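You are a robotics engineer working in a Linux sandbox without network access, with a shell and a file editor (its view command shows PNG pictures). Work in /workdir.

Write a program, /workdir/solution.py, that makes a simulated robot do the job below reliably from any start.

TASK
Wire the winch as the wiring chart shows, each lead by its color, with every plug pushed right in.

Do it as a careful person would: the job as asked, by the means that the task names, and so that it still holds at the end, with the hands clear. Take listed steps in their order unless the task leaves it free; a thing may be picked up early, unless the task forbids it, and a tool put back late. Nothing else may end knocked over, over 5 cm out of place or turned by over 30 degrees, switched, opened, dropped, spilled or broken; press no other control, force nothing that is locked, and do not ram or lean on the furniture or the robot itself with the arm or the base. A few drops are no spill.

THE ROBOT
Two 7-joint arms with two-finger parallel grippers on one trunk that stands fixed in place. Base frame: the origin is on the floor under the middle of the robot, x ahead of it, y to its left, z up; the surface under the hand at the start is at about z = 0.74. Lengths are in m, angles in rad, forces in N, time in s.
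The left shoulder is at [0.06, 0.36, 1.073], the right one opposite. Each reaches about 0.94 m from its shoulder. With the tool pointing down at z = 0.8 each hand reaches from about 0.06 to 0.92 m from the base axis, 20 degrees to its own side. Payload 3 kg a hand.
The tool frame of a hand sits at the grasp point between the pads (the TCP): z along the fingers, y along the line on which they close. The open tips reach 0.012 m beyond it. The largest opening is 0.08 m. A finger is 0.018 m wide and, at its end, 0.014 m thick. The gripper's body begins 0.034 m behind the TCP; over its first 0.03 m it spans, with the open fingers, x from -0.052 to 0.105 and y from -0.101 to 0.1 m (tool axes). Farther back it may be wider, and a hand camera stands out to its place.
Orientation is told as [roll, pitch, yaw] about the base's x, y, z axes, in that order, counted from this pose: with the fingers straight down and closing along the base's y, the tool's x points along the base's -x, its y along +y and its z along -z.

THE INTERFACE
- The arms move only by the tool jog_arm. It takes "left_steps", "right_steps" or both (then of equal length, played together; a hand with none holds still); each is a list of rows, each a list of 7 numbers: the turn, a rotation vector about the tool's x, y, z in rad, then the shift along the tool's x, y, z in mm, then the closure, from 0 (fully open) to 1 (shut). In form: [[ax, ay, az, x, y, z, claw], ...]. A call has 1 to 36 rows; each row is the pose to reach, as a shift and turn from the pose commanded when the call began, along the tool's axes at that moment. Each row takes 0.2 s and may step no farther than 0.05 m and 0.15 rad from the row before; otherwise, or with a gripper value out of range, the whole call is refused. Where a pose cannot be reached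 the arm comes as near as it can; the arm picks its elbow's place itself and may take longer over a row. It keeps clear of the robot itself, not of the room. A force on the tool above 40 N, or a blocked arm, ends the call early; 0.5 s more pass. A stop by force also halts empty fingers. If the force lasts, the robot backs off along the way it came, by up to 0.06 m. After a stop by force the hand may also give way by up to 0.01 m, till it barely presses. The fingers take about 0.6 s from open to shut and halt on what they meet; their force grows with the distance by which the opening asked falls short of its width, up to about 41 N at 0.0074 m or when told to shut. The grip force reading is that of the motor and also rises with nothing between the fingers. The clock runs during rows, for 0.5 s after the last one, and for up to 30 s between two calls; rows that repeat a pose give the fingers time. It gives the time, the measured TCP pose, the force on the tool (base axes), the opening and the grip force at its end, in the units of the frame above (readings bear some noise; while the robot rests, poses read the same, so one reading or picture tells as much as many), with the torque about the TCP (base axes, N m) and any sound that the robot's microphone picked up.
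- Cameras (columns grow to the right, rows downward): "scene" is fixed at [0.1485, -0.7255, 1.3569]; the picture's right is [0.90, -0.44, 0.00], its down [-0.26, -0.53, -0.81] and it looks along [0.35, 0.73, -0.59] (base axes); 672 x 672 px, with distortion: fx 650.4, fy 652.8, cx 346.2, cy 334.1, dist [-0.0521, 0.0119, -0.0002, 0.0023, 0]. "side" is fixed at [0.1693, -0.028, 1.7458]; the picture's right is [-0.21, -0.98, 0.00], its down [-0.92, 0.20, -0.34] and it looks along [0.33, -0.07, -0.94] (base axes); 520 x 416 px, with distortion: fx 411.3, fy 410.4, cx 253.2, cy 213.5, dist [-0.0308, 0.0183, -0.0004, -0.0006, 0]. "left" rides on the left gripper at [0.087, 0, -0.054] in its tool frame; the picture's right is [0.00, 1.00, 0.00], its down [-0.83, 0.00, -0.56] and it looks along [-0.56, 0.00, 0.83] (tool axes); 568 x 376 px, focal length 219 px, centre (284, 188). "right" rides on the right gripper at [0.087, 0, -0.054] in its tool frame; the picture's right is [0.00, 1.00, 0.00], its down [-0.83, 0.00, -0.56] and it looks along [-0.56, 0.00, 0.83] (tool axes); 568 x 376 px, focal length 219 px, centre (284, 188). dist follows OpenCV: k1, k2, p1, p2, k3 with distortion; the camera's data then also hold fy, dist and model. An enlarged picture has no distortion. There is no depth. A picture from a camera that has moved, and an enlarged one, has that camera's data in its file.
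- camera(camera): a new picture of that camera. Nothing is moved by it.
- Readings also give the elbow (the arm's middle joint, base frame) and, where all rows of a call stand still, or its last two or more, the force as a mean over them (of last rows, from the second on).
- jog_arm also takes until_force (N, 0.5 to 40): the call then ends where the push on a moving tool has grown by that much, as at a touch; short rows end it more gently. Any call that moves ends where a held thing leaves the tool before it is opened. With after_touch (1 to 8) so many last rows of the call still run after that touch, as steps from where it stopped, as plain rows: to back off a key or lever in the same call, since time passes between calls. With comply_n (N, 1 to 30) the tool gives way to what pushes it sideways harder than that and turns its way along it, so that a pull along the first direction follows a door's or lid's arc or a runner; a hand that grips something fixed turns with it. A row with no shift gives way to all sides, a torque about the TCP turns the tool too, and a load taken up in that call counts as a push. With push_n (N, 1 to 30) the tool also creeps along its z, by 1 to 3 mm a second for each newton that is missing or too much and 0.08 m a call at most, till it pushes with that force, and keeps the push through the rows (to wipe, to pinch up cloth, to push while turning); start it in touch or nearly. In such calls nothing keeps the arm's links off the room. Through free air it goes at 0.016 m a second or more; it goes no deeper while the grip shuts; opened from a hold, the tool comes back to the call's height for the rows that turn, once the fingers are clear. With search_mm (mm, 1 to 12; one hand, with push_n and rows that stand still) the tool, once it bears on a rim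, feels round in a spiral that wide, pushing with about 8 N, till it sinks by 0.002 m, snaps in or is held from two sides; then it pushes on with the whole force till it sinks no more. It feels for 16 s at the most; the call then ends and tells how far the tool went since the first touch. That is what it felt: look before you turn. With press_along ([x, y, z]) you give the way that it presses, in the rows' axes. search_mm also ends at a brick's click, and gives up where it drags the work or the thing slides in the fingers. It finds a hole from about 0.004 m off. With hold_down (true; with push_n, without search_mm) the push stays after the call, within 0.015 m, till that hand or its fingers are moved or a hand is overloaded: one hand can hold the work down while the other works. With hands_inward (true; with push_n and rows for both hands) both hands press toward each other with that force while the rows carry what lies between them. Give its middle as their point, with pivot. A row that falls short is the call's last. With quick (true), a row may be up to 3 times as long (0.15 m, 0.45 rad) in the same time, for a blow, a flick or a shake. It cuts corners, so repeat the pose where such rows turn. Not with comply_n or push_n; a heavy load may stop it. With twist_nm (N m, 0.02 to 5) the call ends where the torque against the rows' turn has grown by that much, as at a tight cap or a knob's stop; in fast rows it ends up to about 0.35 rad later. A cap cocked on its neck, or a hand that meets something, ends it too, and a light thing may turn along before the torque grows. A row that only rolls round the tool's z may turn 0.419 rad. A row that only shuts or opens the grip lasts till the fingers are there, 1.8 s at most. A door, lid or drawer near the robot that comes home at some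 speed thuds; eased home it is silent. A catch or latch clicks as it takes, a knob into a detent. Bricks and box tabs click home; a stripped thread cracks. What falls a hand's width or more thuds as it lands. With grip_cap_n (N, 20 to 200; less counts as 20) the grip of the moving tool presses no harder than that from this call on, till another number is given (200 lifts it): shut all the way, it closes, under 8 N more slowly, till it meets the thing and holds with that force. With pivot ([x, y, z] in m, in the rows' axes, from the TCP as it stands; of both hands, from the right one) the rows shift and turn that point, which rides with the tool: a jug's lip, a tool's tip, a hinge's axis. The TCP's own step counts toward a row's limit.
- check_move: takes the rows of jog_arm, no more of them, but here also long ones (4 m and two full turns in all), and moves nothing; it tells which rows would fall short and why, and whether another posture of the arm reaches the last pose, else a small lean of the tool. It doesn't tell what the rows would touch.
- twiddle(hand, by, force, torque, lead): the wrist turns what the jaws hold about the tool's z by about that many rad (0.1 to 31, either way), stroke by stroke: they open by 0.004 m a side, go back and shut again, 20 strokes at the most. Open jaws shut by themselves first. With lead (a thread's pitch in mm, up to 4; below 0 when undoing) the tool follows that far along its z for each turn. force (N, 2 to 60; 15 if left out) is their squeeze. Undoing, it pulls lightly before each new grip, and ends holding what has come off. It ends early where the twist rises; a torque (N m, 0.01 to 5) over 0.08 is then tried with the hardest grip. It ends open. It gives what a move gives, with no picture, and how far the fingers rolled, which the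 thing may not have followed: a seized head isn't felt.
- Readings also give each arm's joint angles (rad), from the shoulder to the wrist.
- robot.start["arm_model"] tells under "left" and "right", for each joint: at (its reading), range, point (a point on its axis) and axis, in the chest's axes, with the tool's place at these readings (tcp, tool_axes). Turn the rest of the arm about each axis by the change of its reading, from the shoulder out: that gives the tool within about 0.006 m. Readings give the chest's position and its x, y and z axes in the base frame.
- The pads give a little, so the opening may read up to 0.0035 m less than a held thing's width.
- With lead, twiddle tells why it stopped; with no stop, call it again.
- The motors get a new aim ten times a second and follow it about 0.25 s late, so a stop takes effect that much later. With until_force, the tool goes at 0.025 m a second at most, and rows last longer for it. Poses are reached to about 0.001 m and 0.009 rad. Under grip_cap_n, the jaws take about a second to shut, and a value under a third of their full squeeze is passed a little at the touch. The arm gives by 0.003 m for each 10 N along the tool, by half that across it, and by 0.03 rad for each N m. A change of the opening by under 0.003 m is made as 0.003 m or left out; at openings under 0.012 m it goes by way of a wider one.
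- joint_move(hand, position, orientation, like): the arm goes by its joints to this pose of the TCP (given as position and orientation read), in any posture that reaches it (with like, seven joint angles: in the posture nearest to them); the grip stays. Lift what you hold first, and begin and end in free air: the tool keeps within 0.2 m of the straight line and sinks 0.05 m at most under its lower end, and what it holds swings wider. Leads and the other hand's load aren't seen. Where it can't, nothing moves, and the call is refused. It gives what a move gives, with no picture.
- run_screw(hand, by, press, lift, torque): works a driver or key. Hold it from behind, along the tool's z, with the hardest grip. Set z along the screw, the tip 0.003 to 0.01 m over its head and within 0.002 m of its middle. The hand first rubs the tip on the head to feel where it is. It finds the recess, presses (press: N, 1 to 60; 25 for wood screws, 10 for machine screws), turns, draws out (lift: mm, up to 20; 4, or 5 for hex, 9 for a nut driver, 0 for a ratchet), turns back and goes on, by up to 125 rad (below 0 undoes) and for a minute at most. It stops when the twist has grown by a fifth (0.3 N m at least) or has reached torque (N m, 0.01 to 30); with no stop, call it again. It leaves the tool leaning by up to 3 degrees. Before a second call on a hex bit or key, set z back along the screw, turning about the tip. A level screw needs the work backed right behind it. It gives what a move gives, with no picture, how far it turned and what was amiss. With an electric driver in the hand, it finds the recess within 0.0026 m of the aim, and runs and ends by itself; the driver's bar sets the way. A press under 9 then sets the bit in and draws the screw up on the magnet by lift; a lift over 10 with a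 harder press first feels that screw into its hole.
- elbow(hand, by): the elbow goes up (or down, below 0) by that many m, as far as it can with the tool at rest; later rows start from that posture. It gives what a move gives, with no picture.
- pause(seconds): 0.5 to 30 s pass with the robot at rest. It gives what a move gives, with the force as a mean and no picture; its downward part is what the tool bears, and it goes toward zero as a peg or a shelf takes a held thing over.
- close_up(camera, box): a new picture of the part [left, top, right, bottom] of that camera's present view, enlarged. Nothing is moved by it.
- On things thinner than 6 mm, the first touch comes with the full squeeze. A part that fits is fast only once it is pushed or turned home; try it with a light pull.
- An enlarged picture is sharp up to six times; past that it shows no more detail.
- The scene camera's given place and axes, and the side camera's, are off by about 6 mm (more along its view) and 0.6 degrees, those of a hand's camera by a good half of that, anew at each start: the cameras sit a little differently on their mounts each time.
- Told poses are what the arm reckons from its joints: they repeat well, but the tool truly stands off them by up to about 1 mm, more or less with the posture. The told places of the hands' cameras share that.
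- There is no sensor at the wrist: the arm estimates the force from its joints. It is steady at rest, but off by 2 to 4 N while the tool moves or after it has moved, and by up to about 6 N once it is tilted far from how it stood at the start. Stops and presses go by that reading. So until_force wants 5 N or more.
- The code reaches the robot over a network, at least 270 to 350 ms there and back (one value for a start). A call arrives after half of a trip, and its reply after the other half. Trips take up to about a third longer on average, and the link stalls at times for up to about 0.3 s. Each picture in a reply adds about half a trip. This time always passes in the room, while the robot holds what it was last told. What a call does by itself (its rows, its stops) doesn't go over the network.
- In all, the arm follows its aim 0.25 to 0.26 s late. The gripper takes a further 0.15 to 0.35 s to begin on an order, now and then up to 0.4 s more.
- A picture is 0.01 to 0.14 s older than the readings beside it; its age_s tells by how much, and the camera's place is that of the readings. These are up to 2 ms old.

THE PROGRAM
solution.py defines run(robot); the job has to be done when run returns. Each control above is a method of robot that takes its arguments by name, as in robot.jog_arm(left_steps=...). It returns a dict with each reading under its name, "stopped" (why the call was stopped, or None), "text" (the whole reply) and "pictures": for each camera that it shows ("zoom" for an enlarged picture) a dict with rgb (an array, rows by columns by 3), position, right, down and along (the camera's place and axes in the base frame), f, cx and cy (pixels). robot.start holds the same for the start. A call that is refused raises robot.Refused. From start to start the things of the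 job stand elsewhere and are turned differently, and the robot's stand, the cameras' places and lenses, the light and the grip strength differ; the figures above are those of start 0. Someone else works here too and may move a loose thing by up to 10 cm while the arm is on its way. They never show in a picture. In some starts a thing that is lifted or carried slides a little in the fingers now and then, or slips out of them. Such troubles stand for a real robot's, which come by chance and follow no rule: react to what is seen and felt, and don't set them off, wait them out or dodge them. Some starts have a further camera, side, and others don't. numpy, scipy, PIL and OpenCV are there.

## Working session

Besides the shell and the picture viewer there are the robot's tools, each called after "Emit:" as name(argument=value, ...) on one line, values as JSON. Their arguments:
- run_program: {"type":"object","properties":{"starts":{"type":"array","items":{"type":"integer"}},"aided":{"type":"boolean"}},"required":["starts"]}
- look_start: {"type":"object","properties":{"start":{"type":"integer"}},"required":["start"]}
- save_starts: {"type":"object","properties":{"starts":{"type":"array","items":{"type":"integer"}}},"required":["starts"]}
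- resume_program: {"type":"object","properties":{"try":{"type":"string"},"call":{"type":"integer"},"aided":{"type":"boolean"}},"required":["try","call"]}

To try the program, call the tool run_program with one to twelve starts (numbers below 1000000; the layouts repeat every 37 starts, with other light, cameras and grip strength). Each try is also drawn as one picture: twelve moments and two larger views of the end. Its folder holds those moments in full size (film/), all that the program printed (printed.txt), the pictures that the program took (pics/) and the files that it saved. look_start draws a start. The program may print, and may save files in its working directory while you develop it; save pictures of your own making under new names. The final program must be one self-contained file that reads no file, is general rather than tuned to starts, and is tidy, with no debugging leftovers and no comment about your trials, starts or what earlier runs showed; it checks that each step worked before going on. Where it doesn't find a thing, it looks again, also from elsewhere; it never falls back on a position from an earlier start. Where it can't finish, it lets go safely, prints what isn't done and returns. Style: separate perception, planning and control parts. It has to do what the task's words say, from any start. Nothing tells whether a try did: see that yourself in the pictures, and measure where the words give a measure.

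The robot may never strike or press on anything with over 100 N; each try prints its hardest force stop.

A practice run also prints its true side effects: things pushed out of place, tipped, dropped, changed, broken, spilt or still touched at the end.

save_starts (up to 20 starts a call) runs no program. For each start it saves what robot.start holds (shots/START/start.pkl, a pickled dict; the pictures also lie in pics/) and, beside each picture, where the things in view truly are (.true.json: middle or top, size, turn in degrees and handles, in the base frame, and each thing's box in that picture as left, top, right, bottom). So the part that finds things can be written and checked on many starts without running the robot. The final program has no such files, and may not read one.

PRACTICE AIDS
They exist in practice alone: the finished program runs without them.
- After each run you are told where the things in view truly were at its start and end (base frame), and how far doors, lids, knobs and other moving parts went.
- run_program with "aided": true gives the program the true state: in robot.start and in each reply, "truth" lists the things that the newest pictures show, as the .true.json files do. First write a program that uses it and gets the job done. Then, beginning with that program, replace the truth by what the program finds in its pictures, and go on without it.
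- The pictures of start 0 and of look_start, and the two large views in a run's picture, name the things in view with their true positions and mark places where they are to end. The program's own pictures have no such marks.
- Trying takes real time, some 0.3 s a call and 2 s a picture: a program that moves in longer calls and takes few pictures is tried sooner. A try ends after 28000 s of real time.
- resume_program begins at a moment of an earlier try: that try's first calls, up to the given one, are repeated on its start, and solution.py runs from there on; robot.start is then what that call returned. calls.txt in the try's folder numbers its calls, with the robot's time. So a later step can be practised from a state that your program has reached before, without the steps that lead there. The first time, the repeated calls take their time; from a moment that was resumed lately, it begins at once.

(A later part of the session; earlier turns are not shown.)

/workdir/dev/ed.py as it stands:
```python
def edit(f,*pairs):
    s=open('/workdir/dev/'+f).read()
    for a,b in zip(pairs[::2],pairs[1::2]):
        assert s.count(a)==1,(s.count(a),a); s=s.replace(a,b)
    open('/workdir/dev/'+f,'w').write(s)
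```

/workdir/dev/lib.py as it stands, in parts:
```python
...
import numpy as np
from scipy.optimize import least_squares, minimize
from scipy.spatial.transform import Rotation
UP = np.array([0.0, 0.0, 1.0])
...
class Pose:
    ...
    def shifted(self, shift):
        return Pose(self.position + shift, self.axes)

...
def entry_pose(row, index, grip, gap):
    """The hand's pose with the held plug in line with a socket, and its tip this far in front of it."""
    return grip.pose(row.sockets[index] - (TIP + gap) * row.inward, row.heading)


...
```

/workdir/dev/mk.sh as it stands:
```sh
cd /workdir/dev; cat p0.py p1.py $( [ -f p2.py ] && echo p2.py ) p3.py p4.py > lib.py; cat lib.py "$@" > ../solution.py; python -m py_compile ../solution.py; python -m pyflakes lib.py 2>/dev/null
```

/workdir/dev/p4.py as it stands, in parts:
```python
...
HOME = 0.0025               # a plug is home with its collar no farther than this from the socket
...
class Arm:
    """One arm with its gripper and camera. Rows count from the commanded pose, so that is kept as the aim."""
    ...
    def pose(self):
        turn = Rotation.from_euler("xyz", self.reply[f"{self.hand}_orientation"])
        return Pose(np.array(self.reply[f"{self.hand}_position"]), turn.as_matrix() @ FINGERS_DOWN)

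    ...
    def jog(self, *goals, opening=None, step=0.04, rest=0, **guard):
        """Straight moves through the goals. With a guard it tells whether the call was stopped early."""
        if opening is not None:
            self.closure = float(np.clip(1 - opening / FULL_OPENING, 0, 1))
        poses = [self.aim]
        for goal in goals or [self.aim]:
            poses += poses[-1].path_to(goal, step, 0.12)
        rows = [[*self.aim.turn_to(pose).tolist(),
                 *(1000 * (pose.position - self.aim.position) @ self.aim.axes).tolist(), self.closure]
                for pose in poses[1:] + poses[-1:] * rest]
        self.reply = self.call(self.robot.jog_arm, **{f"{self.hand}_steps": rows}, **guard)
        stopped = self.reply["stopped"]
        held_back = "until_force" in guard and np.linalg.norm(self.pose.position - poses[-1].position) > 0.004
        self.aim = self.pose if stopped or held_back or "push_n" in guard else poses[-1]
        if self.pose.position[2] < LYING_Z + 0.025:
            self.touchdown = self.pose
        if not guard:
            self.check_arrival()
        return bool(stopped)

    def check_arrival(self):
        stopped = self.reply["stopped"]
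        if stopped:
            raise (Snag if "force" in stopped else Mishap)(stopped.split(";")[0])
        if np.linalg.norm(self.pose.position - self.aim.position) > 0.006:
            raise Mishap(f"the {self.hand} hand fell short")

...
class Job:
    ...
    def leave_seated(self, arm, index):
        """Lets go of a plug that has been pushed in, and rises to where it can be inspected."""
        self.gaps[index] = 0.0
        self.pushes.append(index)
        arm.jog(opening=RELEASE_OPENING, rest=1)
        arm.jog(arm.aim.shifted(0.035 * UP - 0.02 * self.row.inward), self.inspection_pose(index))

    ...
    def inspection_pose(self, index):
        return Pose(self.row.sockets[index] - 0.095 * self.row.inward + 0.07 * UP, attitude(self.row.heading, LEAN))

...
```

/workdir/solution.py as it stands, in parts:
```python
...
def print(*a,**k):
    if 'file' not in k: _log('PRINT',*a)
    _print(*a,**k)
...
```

```bash
cd /workdir/dev && grep -v "look\|scan_table\|plan_transfer" ../runs/027_start116/log.txt | grep -A5 -B5 "PRINT Trying" | sed -e 's/ q \[[^]]*\]//' -e 's/real [0-9]*//' -e "s/'stops so far: \([0-9]*\), the hardest at \([0-9]*\) N'/S\1/" | cut -c1-200 | head -70
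```

```text
170 jog3 l t 369.4 [0.6556, 0.2517, 0.8019] [-0.002, 0.0, -1.737] w 0.04 F [-0.1, 4.0, 1.3]  
171 jog16 l t 373.1 [0.6572, 0.252, 0.7594] [0.012, 0.005, -1.738] w 0.0405 F [1.5, 2.0, 3.8]  ['stopped in row 14 (left hand): the force on the tool changed by as much as was asked; the ']
172 jog1 l t 374.7 [0.6564, 0.2522, 0.7605] [0.007, 0.003, -1.737] w 0.0048 F [1.1, 2.6, 4.2]  
173 jog2 l t 376.1 [0.656, 0.2522, 0.8088] [0.002, 0.002, -1.737] w 0.0046 F [-0.6, 0.6, 1.2]  
174 jm l t 377.5 [0.648, 0.1839, 0.8098] [0.023, 0.033, -1.71] w 0.0 F [-0.7, 2.1, 1.9]  [S1, 'stopped (left hand): the force on the tool passed its limit at 57 N (the readings are from']
PRINT Trying again: stopped (left hand): the force on the tool passed its limit at 57 N (the readings are from after the stop).
175 jm l t 378.9 [0.6568, 0.252, 0.8004] [0.009, 0.003, -1.738] w 0.0 F [1.7, 1.0, 1.3]  [S1]
176 jog11 l t 381.9 [0.6568, 0.2524, 0.7606] [0.009, 0.005, -1.737] w 0.0 F [-0.4, 2.5, 2.9]  [S1]
177 jog3 l t 383.9 [0.657, 0.2521, 0.7601] [0.009, 0.007, -1.737] w 0.0552 F [-0.6, 2.3, 2.7]  [S1]
178 jog2 l t 385.1 [0.657, 0.2521, 0.7601] [0.009, 0.007, -1.737] w 0.0552 F [-0.7, 2.2, 2.6]  [S1]
179 jog3 l t 386.6 [0.6563, 0.2531, 0.8475] [0.009, 0.007, -1.737] w 0.0552 F [-2.0, 3.8, 2.2]  [S1]
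--
278 jog8 r t 611.1 [0.7683, -0.1395, 0.7881] [0.002, 0.503, -3.131] w 0.0276 F [-1.2, 0.5, -0.4]  [S1]
279 jog1 r t 612.6 [0.7679, -0.1409, 0.7877] [0.003, 0.503, -3.135] w 0.0138 F [-2.1, -1.8, -0.4]  [S1]
280 jog9 r t 615.2 [0.7764, -0.1407, 0.7874] [0.007, 0.487, -3.136] w 0.0131 F [-28.7, -9.4, 2.1]  [S1]
281 jog2 r t 617.7 [0.7763, -0.1407, 0.7874] [0.007, 0.487, -3.136] w 0.0283 F [-0.6, -0.6, -1.1]  [S1]
282 jog4 r t 619.6 [0.7053, -0.1409, 0.8499] [-0.005, 0.511, -3.138] w 0.0283 F [0.6, -0.4, -1.4]  [S1]
PRINT Trying again: the right hand fell short.
283 jog2 r t 620.8 [0.7054, -0.141, 0.85] [-0.005, 0.509, -3.138] w 0.0283 F [0.6, -0.2, -1.3]  [S1]
284 jog1 r t 621.9 [0.7053, -0.141, 0.85] [-0.005, 0.509, -3.138] w 0.0283 F [0.5, -0.3, -1.4]  [S1]
    seating_gap 0.2s 0.0024405517535743006 
286 jm r t 624.9 [0.6233, -0.3011, 0.9699] [0.0, 0.501, -3.138] w 0.0283 F [-0.4, -0.1, -1.2]  [S1]
288 jm r t 628.9 [0.624, -0.2918, 0.907] [0.0, 0.501, 2.515] w 0.0283 F [0.1, 0.8, 0.2]  [S1]
--
324 jog8 l t 697.3 [0.7648, 0.3457, 0.7875] [0.0, 0.499, -3.14] w 0.0276 F [0.6, 2.3, 1.8]  [S1]
325 jog1 l t 698.8 [0.7645, 0.3437, 0.7882] [0.003, 0.499, 3.142] w 0.0131 F [-0.1, -0.6, 1.1]  [S1]
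326 jog9 l t 701.4 [0.7739, 0.3431, 0.7875] [0.004, 0.485, -3.14] w 0.0131 F [-28.9, 1.0, 5.1]  [S1]
327 jog2 l t 703.9 [0.7738, 0.343, 0.7874] [0.004, 0.485, -3.14] w 0.0281 F [-0.5, 2.5, 1.5]  [S1]
328 jog4 l t 705.6 [0.7036, 0.3479, 0.8488] [-0.005, 0.515, -3.131] w 0.0281 F [0.0, 0.9, -0.4]  [S1]
PRINT Trying again: the left hand fell short.
329 jog2 l t 706.8 [0.7028, 0.3478, 0.8487] [-0.005, 0.511, -3.133] w 0.0281 F [-0.1, 1.0, -0.2]  [S1]
330 jog1 l t 707.9 [0.7028, 0.3477, 0.8486] [-0.005, 0.511, -3.133] w 0.0281 F [-0.1, 1.0, -0.2]  [S1]
    seating_gap 0.2s -0.0013135138527305221 
332 jm l t 710.9 [0.6965, 0.1487, 0.8504] [-0.005, 0.499, -3.14] w 0.0281 F [-0.5, 1.3, 1.2]  [S1]
333 jog4 l t 713.3 [0.7503, 0.1471, 0.8227] [-0.004, 0.499, -3.14] w 0.0281 F [0.7, 1.6, 1.7]  [S1]
334 jog8 l t 715.7 [0.7659, 0.1468, 0.7879] [-0.004, 0.499, -3.14] w 0.0281 F [-0.3, 0.2, 1.2]  [S1]
335 jog1 l t 717.2 [0.7657, 0.1455, 0.7881] [-0.003, 0.501, 3.14] w 0.0138 F [0.1, -1.9, 1.6]  [S1]
336 jog9 l t 719.8 [0.7733, 0.1448, 0.7874] [-0.003, 0.485, 3.14] w 0.0138 F [-28.9, 3.0, 3.4]  [S1]
337 jog2 l t 722.1 [0.7731, 0.1449, 0.7873] [-0.003, 0.485, 3.138] w 0.0278 F [0.2, 1.2, 1.3]  [S1]
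338 jog4 l t 723.8 [0.7057, 0.1492, 0.8498] [-0.001, 0.516, -3.136] w 0.0278 F [1.2, 2.7, 1.1]  [S1]
PRINT Trying again: the left hand fell short.
339 jog2 l t 725.1 [0.7059, 0.1491, 0.8497] [-0.002, 0.513, -3.137] w 0.0278 F [1.4, 2.3, 1.1]  [S1]
340 jog1 l t 726.1 [0.7059, 0.1491, 0.8497] [-0.002, 0.513, -3.137] w 0.0278 F [1.4, 2.3, 1.1]  [S1]
    seating_gap 0.2s -0.00023048177602857497 
342 jm l t 728.5 [0.6956, 0.2895, 0.8503] [0.005, 0.502, -3.133] w 0.0278 F [0.6, 2.6, 1.2]  [S1]
343 jog4 l t 730.1 [0.7499, 0.2895, 0.8223] [0.004, 0.502, -3.135] w 0.0278 F [0.7, 3.1, 1.6]  [S1]
344 jog8 l t 732.5 [0.7646, 0.2891, 0.7879] [0.004, 0.502, -3.135] w 0.0278 F [0.1, 2.7, 1.9]  [S1]
345 jog1 l t 734.0 [0.7644, 0.2874, 0.7879] [0.007, 0.502, -3.138] w 0.0131 F [-0.5, -1.0, 1.2]  [S1]
346 jog9 l t 736.6 [0.7739, 0.287, 0.7874] [0.007, 0.49, -3.135] w 0.0133 F [-29.1, 0.2, 3.8]  [S1]
347 jog2 l t 739.1 [0.7739, 0.287, 0.7874] [0.007, 0.492, -3.137] w 0.0281 F [0.1, 1.9, 1.0]  [S1]
348 jog4 l t 740.7 [0.7039, 0.2921, 0.8486] [-0.003, 0.509, -3.138] w 0.0281 F [0.0, 1.9, 0.3]  [S1]
PRINT Trying again: the left hand fell short.
349 jog2 l t 742.0 [0.7036, 0.292, 0.8491] [-0.003, 0.506, -3.138] w 0.0281 F [-0.4, 1.9, 0.8]  [S1]
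350 jog1 l t 743.0 [0.7036, 0.292, 0.8491] [-0.003, 0.506, -3.138] w 0.0281 F [-0.4, 1.9, 0.8]  [S1]
    seating_gap 0.2s -0.0009874254300641459 
352 jm l t 746.0 [0.6954, 0.4466, 0.8502] [-0.002, 0.499, -3.138] w 0.0281 F [1.3, 1.2, 2.1]  [S1]
353 jog4 l t 748.5 [0.7492, 0.4479, 0.8229] [-0.002, 0.499, -3.138] w 0.0281 F [-1.1, 1.3, -0.3]  [S1]
354 jog8 l t 750.9 [0.7648, 0.4491, 0.7873] [-0.002, 0.499, -3.138] w 0.0281 F [1.8, 2.5, 0.7]  [S1]
355 jog1 l t 752.4 [0.7646, 0.4456, 0.7874] [0.002, 0.499, 3.14] w 0.0138 F [0.0, -2.5, 0.8]  [S1]
356 jog9 l t 755.0 [0.7739, 0.4448, 0.7865] [0.002, 0.487, 3.14] w 0.014 F [-29.4, -2.5, 2.1]  [S1]
357 jog2 l t 757.5 [0.774, 0.4447, 0.7865] [0.002, 0.487, 3.142] w 0.0278 F [0.5, 2.7, 0.5]  [S1]
358 jog4 l t 759.1 [0.7024, 0.4508, 0.8499] [-0.003, 0.513, -3.129] w 0.0278 F [2.3, 2.1, 2.3]  [S1]
PRINT Trying again: the left hand fell short.
359 jog2 l t 760.4 [0.7026, 0.451, 0.8497] [-0.002, 0.511, -3.131] w 0.0278 F [1.7, 2.2, 2.4]  [S1]
360 jog1 l t 761.4 [0.7026, 0.451, 0.8498] [-0.002, 0.511, -3.131] w 0.0278 F [1.7, 2.1, 2.4]  [S1]
    seating_gap 0.2s -0.0016944455394968401 
362 jm l t 764.1 [0.6962, 0.1924, 0.8504] [-0.003, 0.501, -3.135] w 0.0278 F [0.5, 3.0, 2.2]  [S1]
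363 jog4 l t 765.7 [0.7505, 0.1927, 0.8229] [-0.002, 0.501, -3.136] w 0.0278 F [0.5, 0.8, 2.1]  [S1]
364 jog8 l t 768.2 [0.7653, 0.1922, 0.7881] [-0.002, 0.501, -3.136] w 0.0278 F [0.3, 2.2, 0.2]  [S1]
365 jog1 l t 769.6 [0.765, 0.1904, 0.7888] [0.0, 0.503, -3.14] w 0.0131 F [0.1, -0.7, 0.1]  [S1]
```

```bash
cd /workdir/dev && python - <<'E'
from ed import edit
edit('p4.py','''        held_back = "until_force" in guard and np.linalg.norm(self.pose.position - poses[-1].position) > 0.004
        self.aim = self.pose if stopped or held_back or "push_n" in guard else poses[-1]
''','''        self.aim = self.pose if stopped or "push_n" in guard else poses[-1]
''','''        if not guard:
            self.check_arrival()
''','''        if not guard and (goals or stopped):
            self.check_arrival()
''','''arm.jog(arm.aim.shifted(0.035 * UP - 0.02 * self.row.inward), self.inspection_pose(index))''',
'''arm.jog(arm.pose.shifted(0.035 * UP - 0.015 * self.row.inward), self.inspection_pose(index))''')
E
sh mk.sh hook.py snag.py
```

```text
(no output)
```

Emit:
run_program(starts=[116])

```text
start 116: the program ran to its end; ended at 700 s after 326 calls; force stops 1, the hardest at 42 N; side effects: none; picture: runs/028_start116/film.png
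truly, at the start (base frame, m): green winch lead middle [0.574, 0.101, 0.743]; green bullet plug middle [0.682, 0.152, 0.747], turned -80.0 degrees; green bullet plug middle [0.693, 0.089, 0.747], turned -81.0 degrees; red winch lead middle [0.544, -0.201, 0.744]; red bullet plug middle [0.645, -0.136, 0.747], turned -73.0 degrees; red bullet plug middle [0.664, -0.198, 0.747], turned -73.0 degrees; black winch lead middle [0.562, 0.04, 0.746]; black bullet plug middle [0.666, -0.014, 0.747], turned -131.0 degrees; black bullet plug middle [0.639, -0.048, 0.747], turned -125.0 degrees; yellow winch lead middle [0.52, 0.418, 0.744]; yellow bullet plug middle [0.638, 0.437, 0.747], turned -97.0 degrees; yellow bullet plug middle [0.63, 0.373, 0.747], turned -97.0 degrees; blue winch lead middle [0.597, 0.283, 0.744]; blue bullet plug middle [0.716, 0.278, 0.747], turned -108.0 degrees; blue bullet plug middle [0.696, 0.217, 0.747], turned -108.0 degrees
truly, at the end (base frame, m): green winch lead middle [0.696, 0.324, 0.765]; green bullet plug middle [0.784, 0.445, 0.782], turned -90.0 degrees; green bullet plug middle [0.784, 0.19, 0.782], turned -90.0 degrees; red winch lead middle [0.695, 0.227, 0.764]; red bullet plug middle [0.784, 0.1, 0.782], turned -91.0 degrees; red bullet plug middle [0.784, 0.343, 0.782], turned -89.0 degrees; black winch lead middle [0.697, 0.234, 0.775]; black bullet plug middle [0.784, 0.145, 0.782], turned -91.0 degrees; black bullet plug middle [0.784, 0.287, 0.782], turned -89.0 degrees; yellow winch lead middle [0.672, -0.038, 0.763]; yellow bullet plug middle [0.784, 0.01, 0.782], turned -90.0 degrees; yellow bullet plug middle [0.784, -0.089, 0.782], turned -90.0 degrees; blue winch lead middle [0.69, -0.035, 0.772]; blue bullet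 plug middle [0.784, -0.141, 0.782], turned -90.0 degrees; blue bullet plug middle [0.784, 0.055, 0.782], turned -90.0 degrees
Trying again: stopped in row 4 (left hand): the held thing left the tool.
Trying again: stopped (left hand): the held thing left the tool.
All plugs are home.
```

```bash
cd /workdir/dev && cat force.py; cat > repush.py <<'E'


# test hook: leave the red plugs only partly in, and doubt all the others at the end
_press=Arm.press; _CNT=[0]
_home=Job.push_home
def _home2(self,arm,grip,index):
    if self.wiring[index]=='red' and _CNT[0]<2:
        _CNT[0]+=1
        arm.jog(entry_pose(self.row,index,grip,-0.012-0.005*_CNT[0]),step=0.002,until_force=15)
        self.leave_seated(arm,index); return True
    return _home(self,arm,grip,index)
Job.push_home=_home2
_wire=Job.wire; _DONE=[]
def _wire2(self,first,second):
    _wire(self,first,second)
    if not _DONE and len(self.gaps)==10:
        _DONE.append(1); self.gaps=dict.fromkeys(self.gaps,1.5*HOME)
Job.wire=_wire2
E
sh mk.sh hook.py repush.py
```

```text
# ===== experiment: crossed rule off for one start =====
_run2=run
def run(robot):
    global crossed
    import os
    _log('cwd',os.getcwd(),robot.start['left_position'])
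    if abs(robot.start['pictures']['scene']['position'][0]-0.6679)<0.001: crossed=lambda plugs:False
    _run2(robot)
```

Emit:
run_program(starts=[116,119])

```text
start 116: the program ran to its end; ended at 859 s after 417 calls; force stops 1, the hardest at 40 N; side effects: none; picture: runs/029_start116/film.png
truly, at the start (base frame, m): green winch lead middle [0.574, 0.101, 0.743]; green bullet plug middle [0.682, 0.152, 0.747], turned -80.0 degrees; green bullet plug middle [0.693, 0.089, 0.747], turned -81.0 degrees; red winch lead middle [0.544, -0.201, 0.744]; red bullet plug middle [0.645, -0.136, 0.747], turned -73.0 degrees; red bullet plug middle [0.664, -0.198, 0.747], turned -73.0 degrees; black winch lead middle [0.562, 0.04, 0.746]; black bullet plug middle [0.666, -0.014, 0.747], turned -131.0 degrees; black bullet plug middle [0.639, -0.048, 0.747], turned -125.0 degrees; yellow winch lead middle [0.52, 0.418, 0.744]; yellow bullet plug middle [0.638, 0.437, 0.747], turned -97.0 degrees; yellow bullet plug middle [0.63, 0.373, 0.747], turned -97.0 degrees; blue winch lead middle [0.597, 0.283, 0.744]; blue bullet plug middle [0.716, 0.278, 0.747], turned -108.0 degrees; blue bullet plug middle [0.696, 0.217, 0.747], turned -108.0 degrees
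truly, at the end (base frame, m): green winch lead middle [0.694, 0.32, 0.765]; green bullet plug middle [0.784, 0.445, 0.782], turned -90.0 degrees; green bullet plug middle [0.784, 0.19, 0.782], turned -90.0 degrees; red winch lead middle [0.694, 0.228, 0.764]; red bullet plug middle [0.783, 0.1, 0.782], turned -91.0 degrees; red bullet plug middle [0.784, 0.343, 0.782], turned -89.0 degrees; black winch lead middle [0.705, 0.238, 0.77]; black bullet plug middle [0.784, 0.145, 0.782], turned -90.0 degrees; black bullet plug middle [0.784, 0.287, 0.782], turned -90.0 degrees; yellow winch lead middle [0.672, -0.038, 0.762]; yellow bullet plug middle [0.784, 0.01, 0.782], turned -90.0 degrees; yellow bullet plug middle [0.783, -0.089, 0.782], turned -90.0 degrees; blue winch lead middle [0.69, -0.036, 0.772]; blue bullet plug middle [0.784, -0.141, 0.782], turned -91.0 degrees; blue bullet plug middle [0.784, 0.055, 0.782], turned -90.0 degrees
Trying again: stopped in row 4 (left hand): the held thing left the tool.
All plugs are home.

start 119: the program ran to its end; ended at 882 s after 416 calls; force stops 1, the hardest at 40 N; side effects: none; picture: runs/029_start119/film.png
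truly, at the start (base frame, m): green winch lead middle [0.548, 0.133, 0.743]; green bullet plug middle [0.658, 0.181, 0.747], turned -82.0 degrees; green bullet plug middle [0.667, 0.118, 0.747], turned -82.0 degrees; red winch lead middle [0.508, -0.162, 0.744]; red bullet plug middle [0.628, -0.159, 0.747], turned -104.0 degrees; red bullet plug middle [0.612, -0.221, 0.747], turned -104.0 degrees; black winch lead middle [0.507, 0.03, 0.744]; black bullet plug middle [0.626, 0.044, 0.747], turned -99.0 degrees; black bullet plug middle [0.617, -0.02, 0.747], turned -99.0 degrees; yellow winch lead middle [0.456, 0.326, 0.746]; yellow bullet plug middle [0.541, 0.418, 0.747], turned -55.0 degrees; yellow bullet plug middle [0.563, 0.361, 0.748], turned -55.0 degrees; blue winch lead middle [0.497, 0.256, 0.746]; blue bullet plug middle [0.608, 0.285, 0.748], turned -92.0 degrees; blue bullet plug middle [0.615, 0.226, 0.747], turned -91.0 degrees
truly, at the end (base frame, m): green winch lead middle [0.645, 0.322, 0.764]; green bullet plug middle [0.734, 0.445, 0.782], turned -90.0 degrees; green bullet plug middle [0.734, 0.19, 0.782], turned -90.0 degrees; red winch lead middle [0.644, 0.228, 0.764]; red bullet plug middle [0.734, 0.1, 0.782], turned -91.0 degrees; red bullet plug middle [0.734, 0.343, 0.782], turned -90.0 degrees; black winch lead middle [0.651, 0.235, 0.772]; black bullet plug middle [0.734, 0.145, 0.782], turned -90.0 degrees; black bullet plug middle [0.734, 0.287, 0.782], turned -90.0 degrees; yellow winch lead middle [0.622, -0.038, 0.763]; yellow bullet plug middle [0.734, 0.01, 0.782], turned -90.0 degrees; yellow bullet plug middle [0.734, -0.089, 0.782], turned -90.0 degrees; blue winch lead middle [0.64, -0.035, 0.772]; blue bullet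 plug middle [0.734, -0.141, 0.782], turned -91.0 degrees; blue bullet plug middle [0.734, 0.055, 0.782], turned -90.0 degrees
Trying again: stopped in row 4 (left hand): the held thing left the tool.
All plugs are home.
```

```bash
cd /workdir/dev && for r in 029_start116 029_start119; do grep -v "look\|scan_table\|plan_transfer" ../runs/$r/log.txt | grep -A4 -B9 "passed its limit" | sed -e 's/ q \[[^]]*\]//' -e 's/real [0-9]*//' -e "s/'stops so far: \([0-9]*\), the hardest at \([0-9]*\) N'/S\1/" | cut -c1-220 ; echo; done;  grep -v "look\|scan_table\|plan_transfer" ../runs/029_start116/log.txt | tail -50 | sed -e 's/ q \[[^]]*\]//' -e 's/real [0-9]*//' -e "s/'stops so far: \([0-9]*\), the hardest at \([0-9]*\) N'/S\1/" | cut -c1-160 | grep "jog9\|seating\|jog2"
```

```text
366 jog1 l t 772.0 [0.7646, 0.1457, 0.7883] [0.002, 0.503, -3.14] w 0.0138 F [0.0, -0.8, 1.1]  
367 jog9 l t 774.7 [0.7727, 0.1448, 0.7873] [0.002, 0.487, -3.14] w 0.0138 F [-30.4, 4.9, 4.7]  
368 jog2 l t 777.1 [0.7727, 0.1449, 0.7872] [0.002, 0.489, -3.14] w 0.0278 F [-1.0, 2.4, 2.2]  
369 jog4 l t 779.5 [0.6959, 0.1462, 0.8507] [0.002, 0.499, -3.138] w 0.0278 F [0.7, 1.8, 0.6]  
    seating_gap 0.2s -0.0007689111041150978 
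371 jm l t 781.7 [0.6952, 0.2888, 0.8503] [0.005, 0.501, -3.137] w 0.0278 F [1.4, 2.0, 1.1]  
372 jog4 l t 783.4 [0.7495, 0.2891, 0.8227] [0.003, 0.501, -3.138] w 0.0278 F [1.0, 1.7, 1.1]  
373 jog8 l t 786.6 [0.7646, 0.2904, 0.7883] [0.003, 0.501, -3.138] w 0.0278 F [-0.8, 2.3, 2.0]  
374 jog1 l t 788.2 [0.7641, 0.2874, 0.7886] [0.007, 0.501, -3.142] w 0.0131 F [-0.7, -2.0, 1.6]  
375 jog9 l t 791.0 [0.7721, 0.2871, 0.7879] [0.007, 0.487, -3.137] w 0.0131 F [0.1, 1.2, 0.6]  [S1, 'stopped in row 9 (left hand): the force on the tool passed its limit at 40 N (the readings']
376 jog2 l t 792.5 [0.7731, 0.2872, 0.7877] [0.007, 0.487, -3.137] w 0.0281 F [-0.3, 1.2, -0.2]  [S1]
377 jog3 l t 794.7 [0.6964, 0.2892, 0.8496] [-0.004, 0.495, -3.138] w 0.0281 F [0.0, 2.7, 0.0]  [S1]
    seating_gap 0.2s -0.0014390094202674018 
379 jm l t 796.9 [0.6952, 0.448, 0.8509] [0.0, 0.498, -3.137] w 0.0281 F [1.3, 2.5, 1.6]  [S1]

186 jog1 l t 401.5 [0.672, 0.0998, 0.7882] [-0.002, 0.519, 3.141] w 0.0137 F [-0.7, 0.9, 2.3]  
187 jog5 l t 409.9 [0.7104, 0.1003, 0.7895] [0.002, 0.469, -3.14] w 0.0135 F [-3.2, 2.0, 2.1]  ['the left tool went since the first touch: [0.0195, 0.0003, 0.0018]', 'heard: snap', 'stopped in row 5 (left hand): it sank 
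188 jog2 l t 411.5 [0.7104, 0.1003, 0.7895] [0.002, 0.469, -3.142] w 0.0276 F [-1.8, 1.4, 2.1]  
189 jog3 l t 413.2 [0.6455, 0.1007, 0.8508] [0.0, 0.501, 3.142] w 0.0276 F [0.0, 1.6, 1.2]  
    seating_gap 0.2s 0.0006213139048436488 
191 jm l t 415.6 [0.5705, -0.0606, 0.9708] [-0.005, 0.503, -3.142] w 0.0276 F [-0.3, 1.8, 2.6]  
193 jm l t 420.3 [0.6003, -0.0358, 0.845] [0.002, 0.504, 2.124] w 0.0276 F [0.0, 1.3, 4.1]  
    measure_plug 2.0s <red [0.6073, -0.0513, 0.7475] h=-62.1 p=0.0 s=0.75> 
195 jog4 l t 424.5 [0.5997, -0.0374, 0.805] [0.002, 0.501, 2.063] w 0.0306 F [0.0, 0.9, 4.7]  
196 jog16 l t 428.7 [0.6, -0.0368, 0.755] [0.002, 0.501, 2.063] w 0.0306 F [0.1, 1.3, 3.0]  [S1, 'stopped in row 16 (left hand): the force on the tool passed its limit at 40 N (the reading']
197 jog1 l t 430.2 [0.5999, -0.0368, 0.755] [0.002, 0.501, 2.063] w 0.0133 F [-0.1, 1.2, 2.8]  [S1]
198 jog4 l t 431.9 [0.5998, -0.0365, 0.815] [0.002, 0.501, 2.063] w 0.0133 F [0.3, 1.6, 1.4]  [S1]
199 jm l t 433.9 [0.5966, 0.1536, 0.8185] [-0.002, 0.499, 2.606] w 0.0133 F [0.9, -0.1, 2.6]  [S1]
200 jm l t 435.6 [0.5929, 0.3435, 0.8226] [-0.002, 0.501, -3.141] w 0.0133 F [0.0, -0.1, 2.2]  [S1]

    seating_gap 0.2s -0.0007689111041150978 
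375 jog9 l t 791.0 [0.7721, 0.2871, 0.7879] [0.007, 0.487, -3.137] w 0.0131 F [0.1, 1.2, 0.6]  [S1, 'stopped in row 9 (left hand): the force on the tool passed 
376 jog2 l t 792.5 [0.7731, 0.2872, 0.7877] [0.007, 0.487, -3.137] w 0.0281 F [-0.3, 1.2, -0.2]  [S1]
    seating_gap 0.2s -0.0014390094202674018 
383 jog9 l t 805.8 [0.7745, 0.4448, 0.7878] [0.003, 0.49, -3.142] w 0.0131 F [-25.7, -3.5, 4.9]  [S1]
384 jog2 l t 808.2 [0.7745, 0.4448, 0.7878] [0.002, 0.49, -3.142] w 0.0281 F [0.2, 1.5, 1.9]  [S1]
    seating_gap 0.2s -0.002174724431452111 
391 jog9 l t 820.4 [0.7733, 0.1898, 0.7883] [0.003, 0.485, -3.136] w 0.0131 F [-28.3, 2.9, 5.3]  [S1]
392 jog2 l t 822.9 [0.7732, 0.1898, 0.7883] [0.003, 0.485, -3.138] w 0.0281 F [0.6, 1.3, 2.8]  [S1]
    seating_gap 0.2s -0.000905452995517239 
    seating_gap 0.2s 0.0001782349558126527 
    seating_gap 0.2s -0.0005188885546589653 
    seating_gap 0.2s -0.0002897264465036045 
    seating_gap 0.2s 0.0012153382872112702 
    seating_gap 0.2s 0.00010910782023021289 
    seating_gap 0.2s -0.0016590690966071843 
    seating_gap 0.2s -0.00035577465791892794 
    seating_gap 0.2s -0.0013457435181103295 
    seating_gap 0.2s -0.0023324138539750445 
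    seating_gap 0.2s -0.0009646444219727397 
415 jog2 l t 853.9 [0.6955, 0.1923, 0.8507] [-0.002, 0.499, -3.136] w 0.0281 F [-0.3, 2.2, 0.6]  [S1]
```

```bash
cd /workdir/dev && sh mk.sh && wc -l ../solution.py && awk 'length>120' ../solution.py | wc -l && grep -n "open(\|pickle\|truth\|TODO\|debug\|start [0-9]" ../solution.py; grep -n "#" ../solution.py | grep -v "^[0-9]*:# ---" | cut -c1-170; python -m pycodestyle --max-line-length=120 ../solution.py 2>&1 | head
```

```text
21:# A socket: its height, and the radii of its dark hole and of the pale ring round it.
25:# A plug along its axis, from its middle: end of the boot, barrel from heel to collar, tip of the pin.
104:# Perception
302:FLAT = TIP - 0.0006     # the flat end of the pin, inside of its chamfer
450:    for plug in plugs:      # every boot is black, whatever the lead's colour
485:# Planning
490:LEAN = 0.5                  # lean of the fingers at which the camera clears the devices' tops
491:HOLD_BACK = 0.016           # the TCP lies this far behind a held plug's middle
492:PADS_AHEAD = 0.004          # and the pads meet the plug this far ahead of the TCP
493:FEEL = 0.002                # the fingers feel for the table this far under a grasp's height
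494:HOVER = 0.09                # height over a plug from which it is measured
496:LYING_DEPTH = -0.13         # where plugs are laid down, in front of the devices
497:DRAG_Z = TABLE_Z + 0.075    # carried at this height, a plug draws the rest of its lead over the table
498:HANG_Z = TABLE_Z + 0.45     # carried at this height, the lead hangs clear of the others
499:TRAIL = 0.13                # how far a lead's free plug trails to the right of the other
500:SPLAY = 0.6                 # and how far its springy cable turns it outward
502:# Choices for a grasp, with their costs: (lean, camera ahead), and the TCP's place behind the plug's middle.
688:        return np.inf   # the fingers could not tell this cable from one that is wired
691:        return np.inf   # a finger would hook into its loop
753:    hanging: bool = False     # the lead has to be lifted high, over others or to unwind
754:    tethered: bool = False    # the lead's other plug is in already
755:    overshoot: float = 0.0    # going this far beyond the place draws the free plug up close
789:        return None     # the wrist would go the long way round and wind up the lead
819:# Control
823:RELEASE_OPENING = 0.028     # wide enough to let go, narrow enough to pass between seated plugs
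824:DESCENT = np.r_[np.linspace(0.046, 0.01, 10), np.linspace(0.006, -FEEL, 6)]     # heights over a grasp, slowing
827:OVERTRAVEL = 0.014          # how far a push is commanded beyond home, as the arm gives under it
828:HOME = 0.0025               # a plug is home with its collar no farther than this from the socket
852:        self.touchdown = None     # the hand's last pose down on the table
959:        self.places = {}      # colour: where along the row its leftmost loose plug was last seen
960:        self.gaps = {}        # socket with a plug in it: how far that stands out from home
961:        self.parked = {}      # colour: the place, left of the devices, where it waits
962:        self.pushes = []      # the socket of every push so far
1124:        self.gaps = dict.fromkeys(self.gaps, 1.5 * HOME)    # the tug may have loosened any plug
1170:        plug = plugs[0]     # taken by its right plug, a lead would trail to the left, under the wired ones
1177:            plug = plugs[self.attempt % 2]      # only a lift by the cable that lies on top undoes a crossing
1319:                self.persist(self.shift, topmost, waiting_place(self.row))      # it may lie on the one that is wanted
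1321:        for _ in range(3):      # go over all sockets until none needs another push
python3.13: No module named pycodestyle
```

```bash
cd /workdir/dev; python -m pyflakes lib.py; wc -l ../solution.py; awk 'length>120' ../solution.py | wc -l; grep -n "open(\|pickle\|truth\|TODO\|debug\|start [0-9]" ../solution.py; tail -12 ../solution.py; cmp lib.py ../solution.py
python - <<'E'
import ast,re
src=open('/workdir/solution.py').read(); t=ast.parse(src)
names=[]
for n in ast.walk(t):
    if isinstance(n,(ast.FunctionDef,ast.ClassDef)): names.append(n.name)
    elif isinstance(n,ast.Name) and isinstance(n.ctx,ast.Store): names.append(n.id)
    elif isinstance(n,ast.alias): names.append(n.asname or n.name)
    elif isinstance(n,ast.Attribute) and isinstance(n.ctx,ast.Store): names.append(n.attr)
print('used once:',[n for n in set(names) if len(re.findall(r'\b'+n+r'\b',src))<2])
# undefined globals
import builtins,symtable
top=symtable.symtable(src,'s','exec'); defined={s.get_name() for s in top.get_symbols() if s.is_assigned() or s.is_imported() or s.is_namespace()}
def walk(tb):
    for s in tb.get_symbols():
        if s.is_global() and s.is_referenced() and s.get_name() not in defined and not hasattr(builtins,s.get_name()): print('undefined',tb.get_name(),s.get_name())
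    for c in tb.get_children(): walk(c)
walk(top)
# unused locals
for f in ast.walk(t):
    if isinstance(f,ast.FunctionDef):
        st={n.id for n in ast.walk(f) if isinstance(n,ast.Name) and isinstance(n.ctx,ast.Store)}|{a.arg for a in f.args.args}
        ld={n.id for n in ast.walk(f) if isinstance(n,ast.Name) and isinstance(n.ctx,ast.Load)}
        u=st-ld-{'_','self'}
        if u: print(f.name,u)
E
```

```text
1348 ../solution.py
0
            print("Not done: no lead is plugged in.")
        else:
            print(f"Not done: {', '.join(missing)}." if missing else "All plugs are home.")


def run(robot):
    job = Job(robot)
    try:
        job.work()
    except Mishap as mishap:
        print(f"Stopping: {mishap}.")
    job.finish()
used once: ['minimize', 'run']
python3.13: No module named pyflakes
```

```bash
cd /workdir/dev; sed -i 's/^from scipy.optimize import least_squares, minimize$/from scipy.optimize import least_squares/' p0.py; sh mk.sh; cmp lib.py ../solution.py; sed -n 1,20p ../solution.py; cp ../solution.py final_a.txt; md5sum ../solution.py
```

```text
"""Wire the winch: read the chart, then plug each coloured lead into its two sockets.

Three parts: perception (pictures to sockets, wiring and plugs), planning (order of the work,
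grasps, postures and clearance) and control (arm moves, each followed by a check).
Lengths are in metres, angles in radians, forces in newtons.
"""
from contextlib import suppress
from dataclasses import dataclass, replace
from functools import partial
from itertools import product

import cv2
import numpy as np
from scipy.optimize import least_squares
from scipy.spatial.transform import Rotation

UP = np.array([0.0, 0.0, 1.0])
TABLE_Z = 0.74
COLOURS = ("red", "yellow", "green", "blue", "black")

1a7fcf50535ce206b5394bdb3b3ada55  ../solution.py
```

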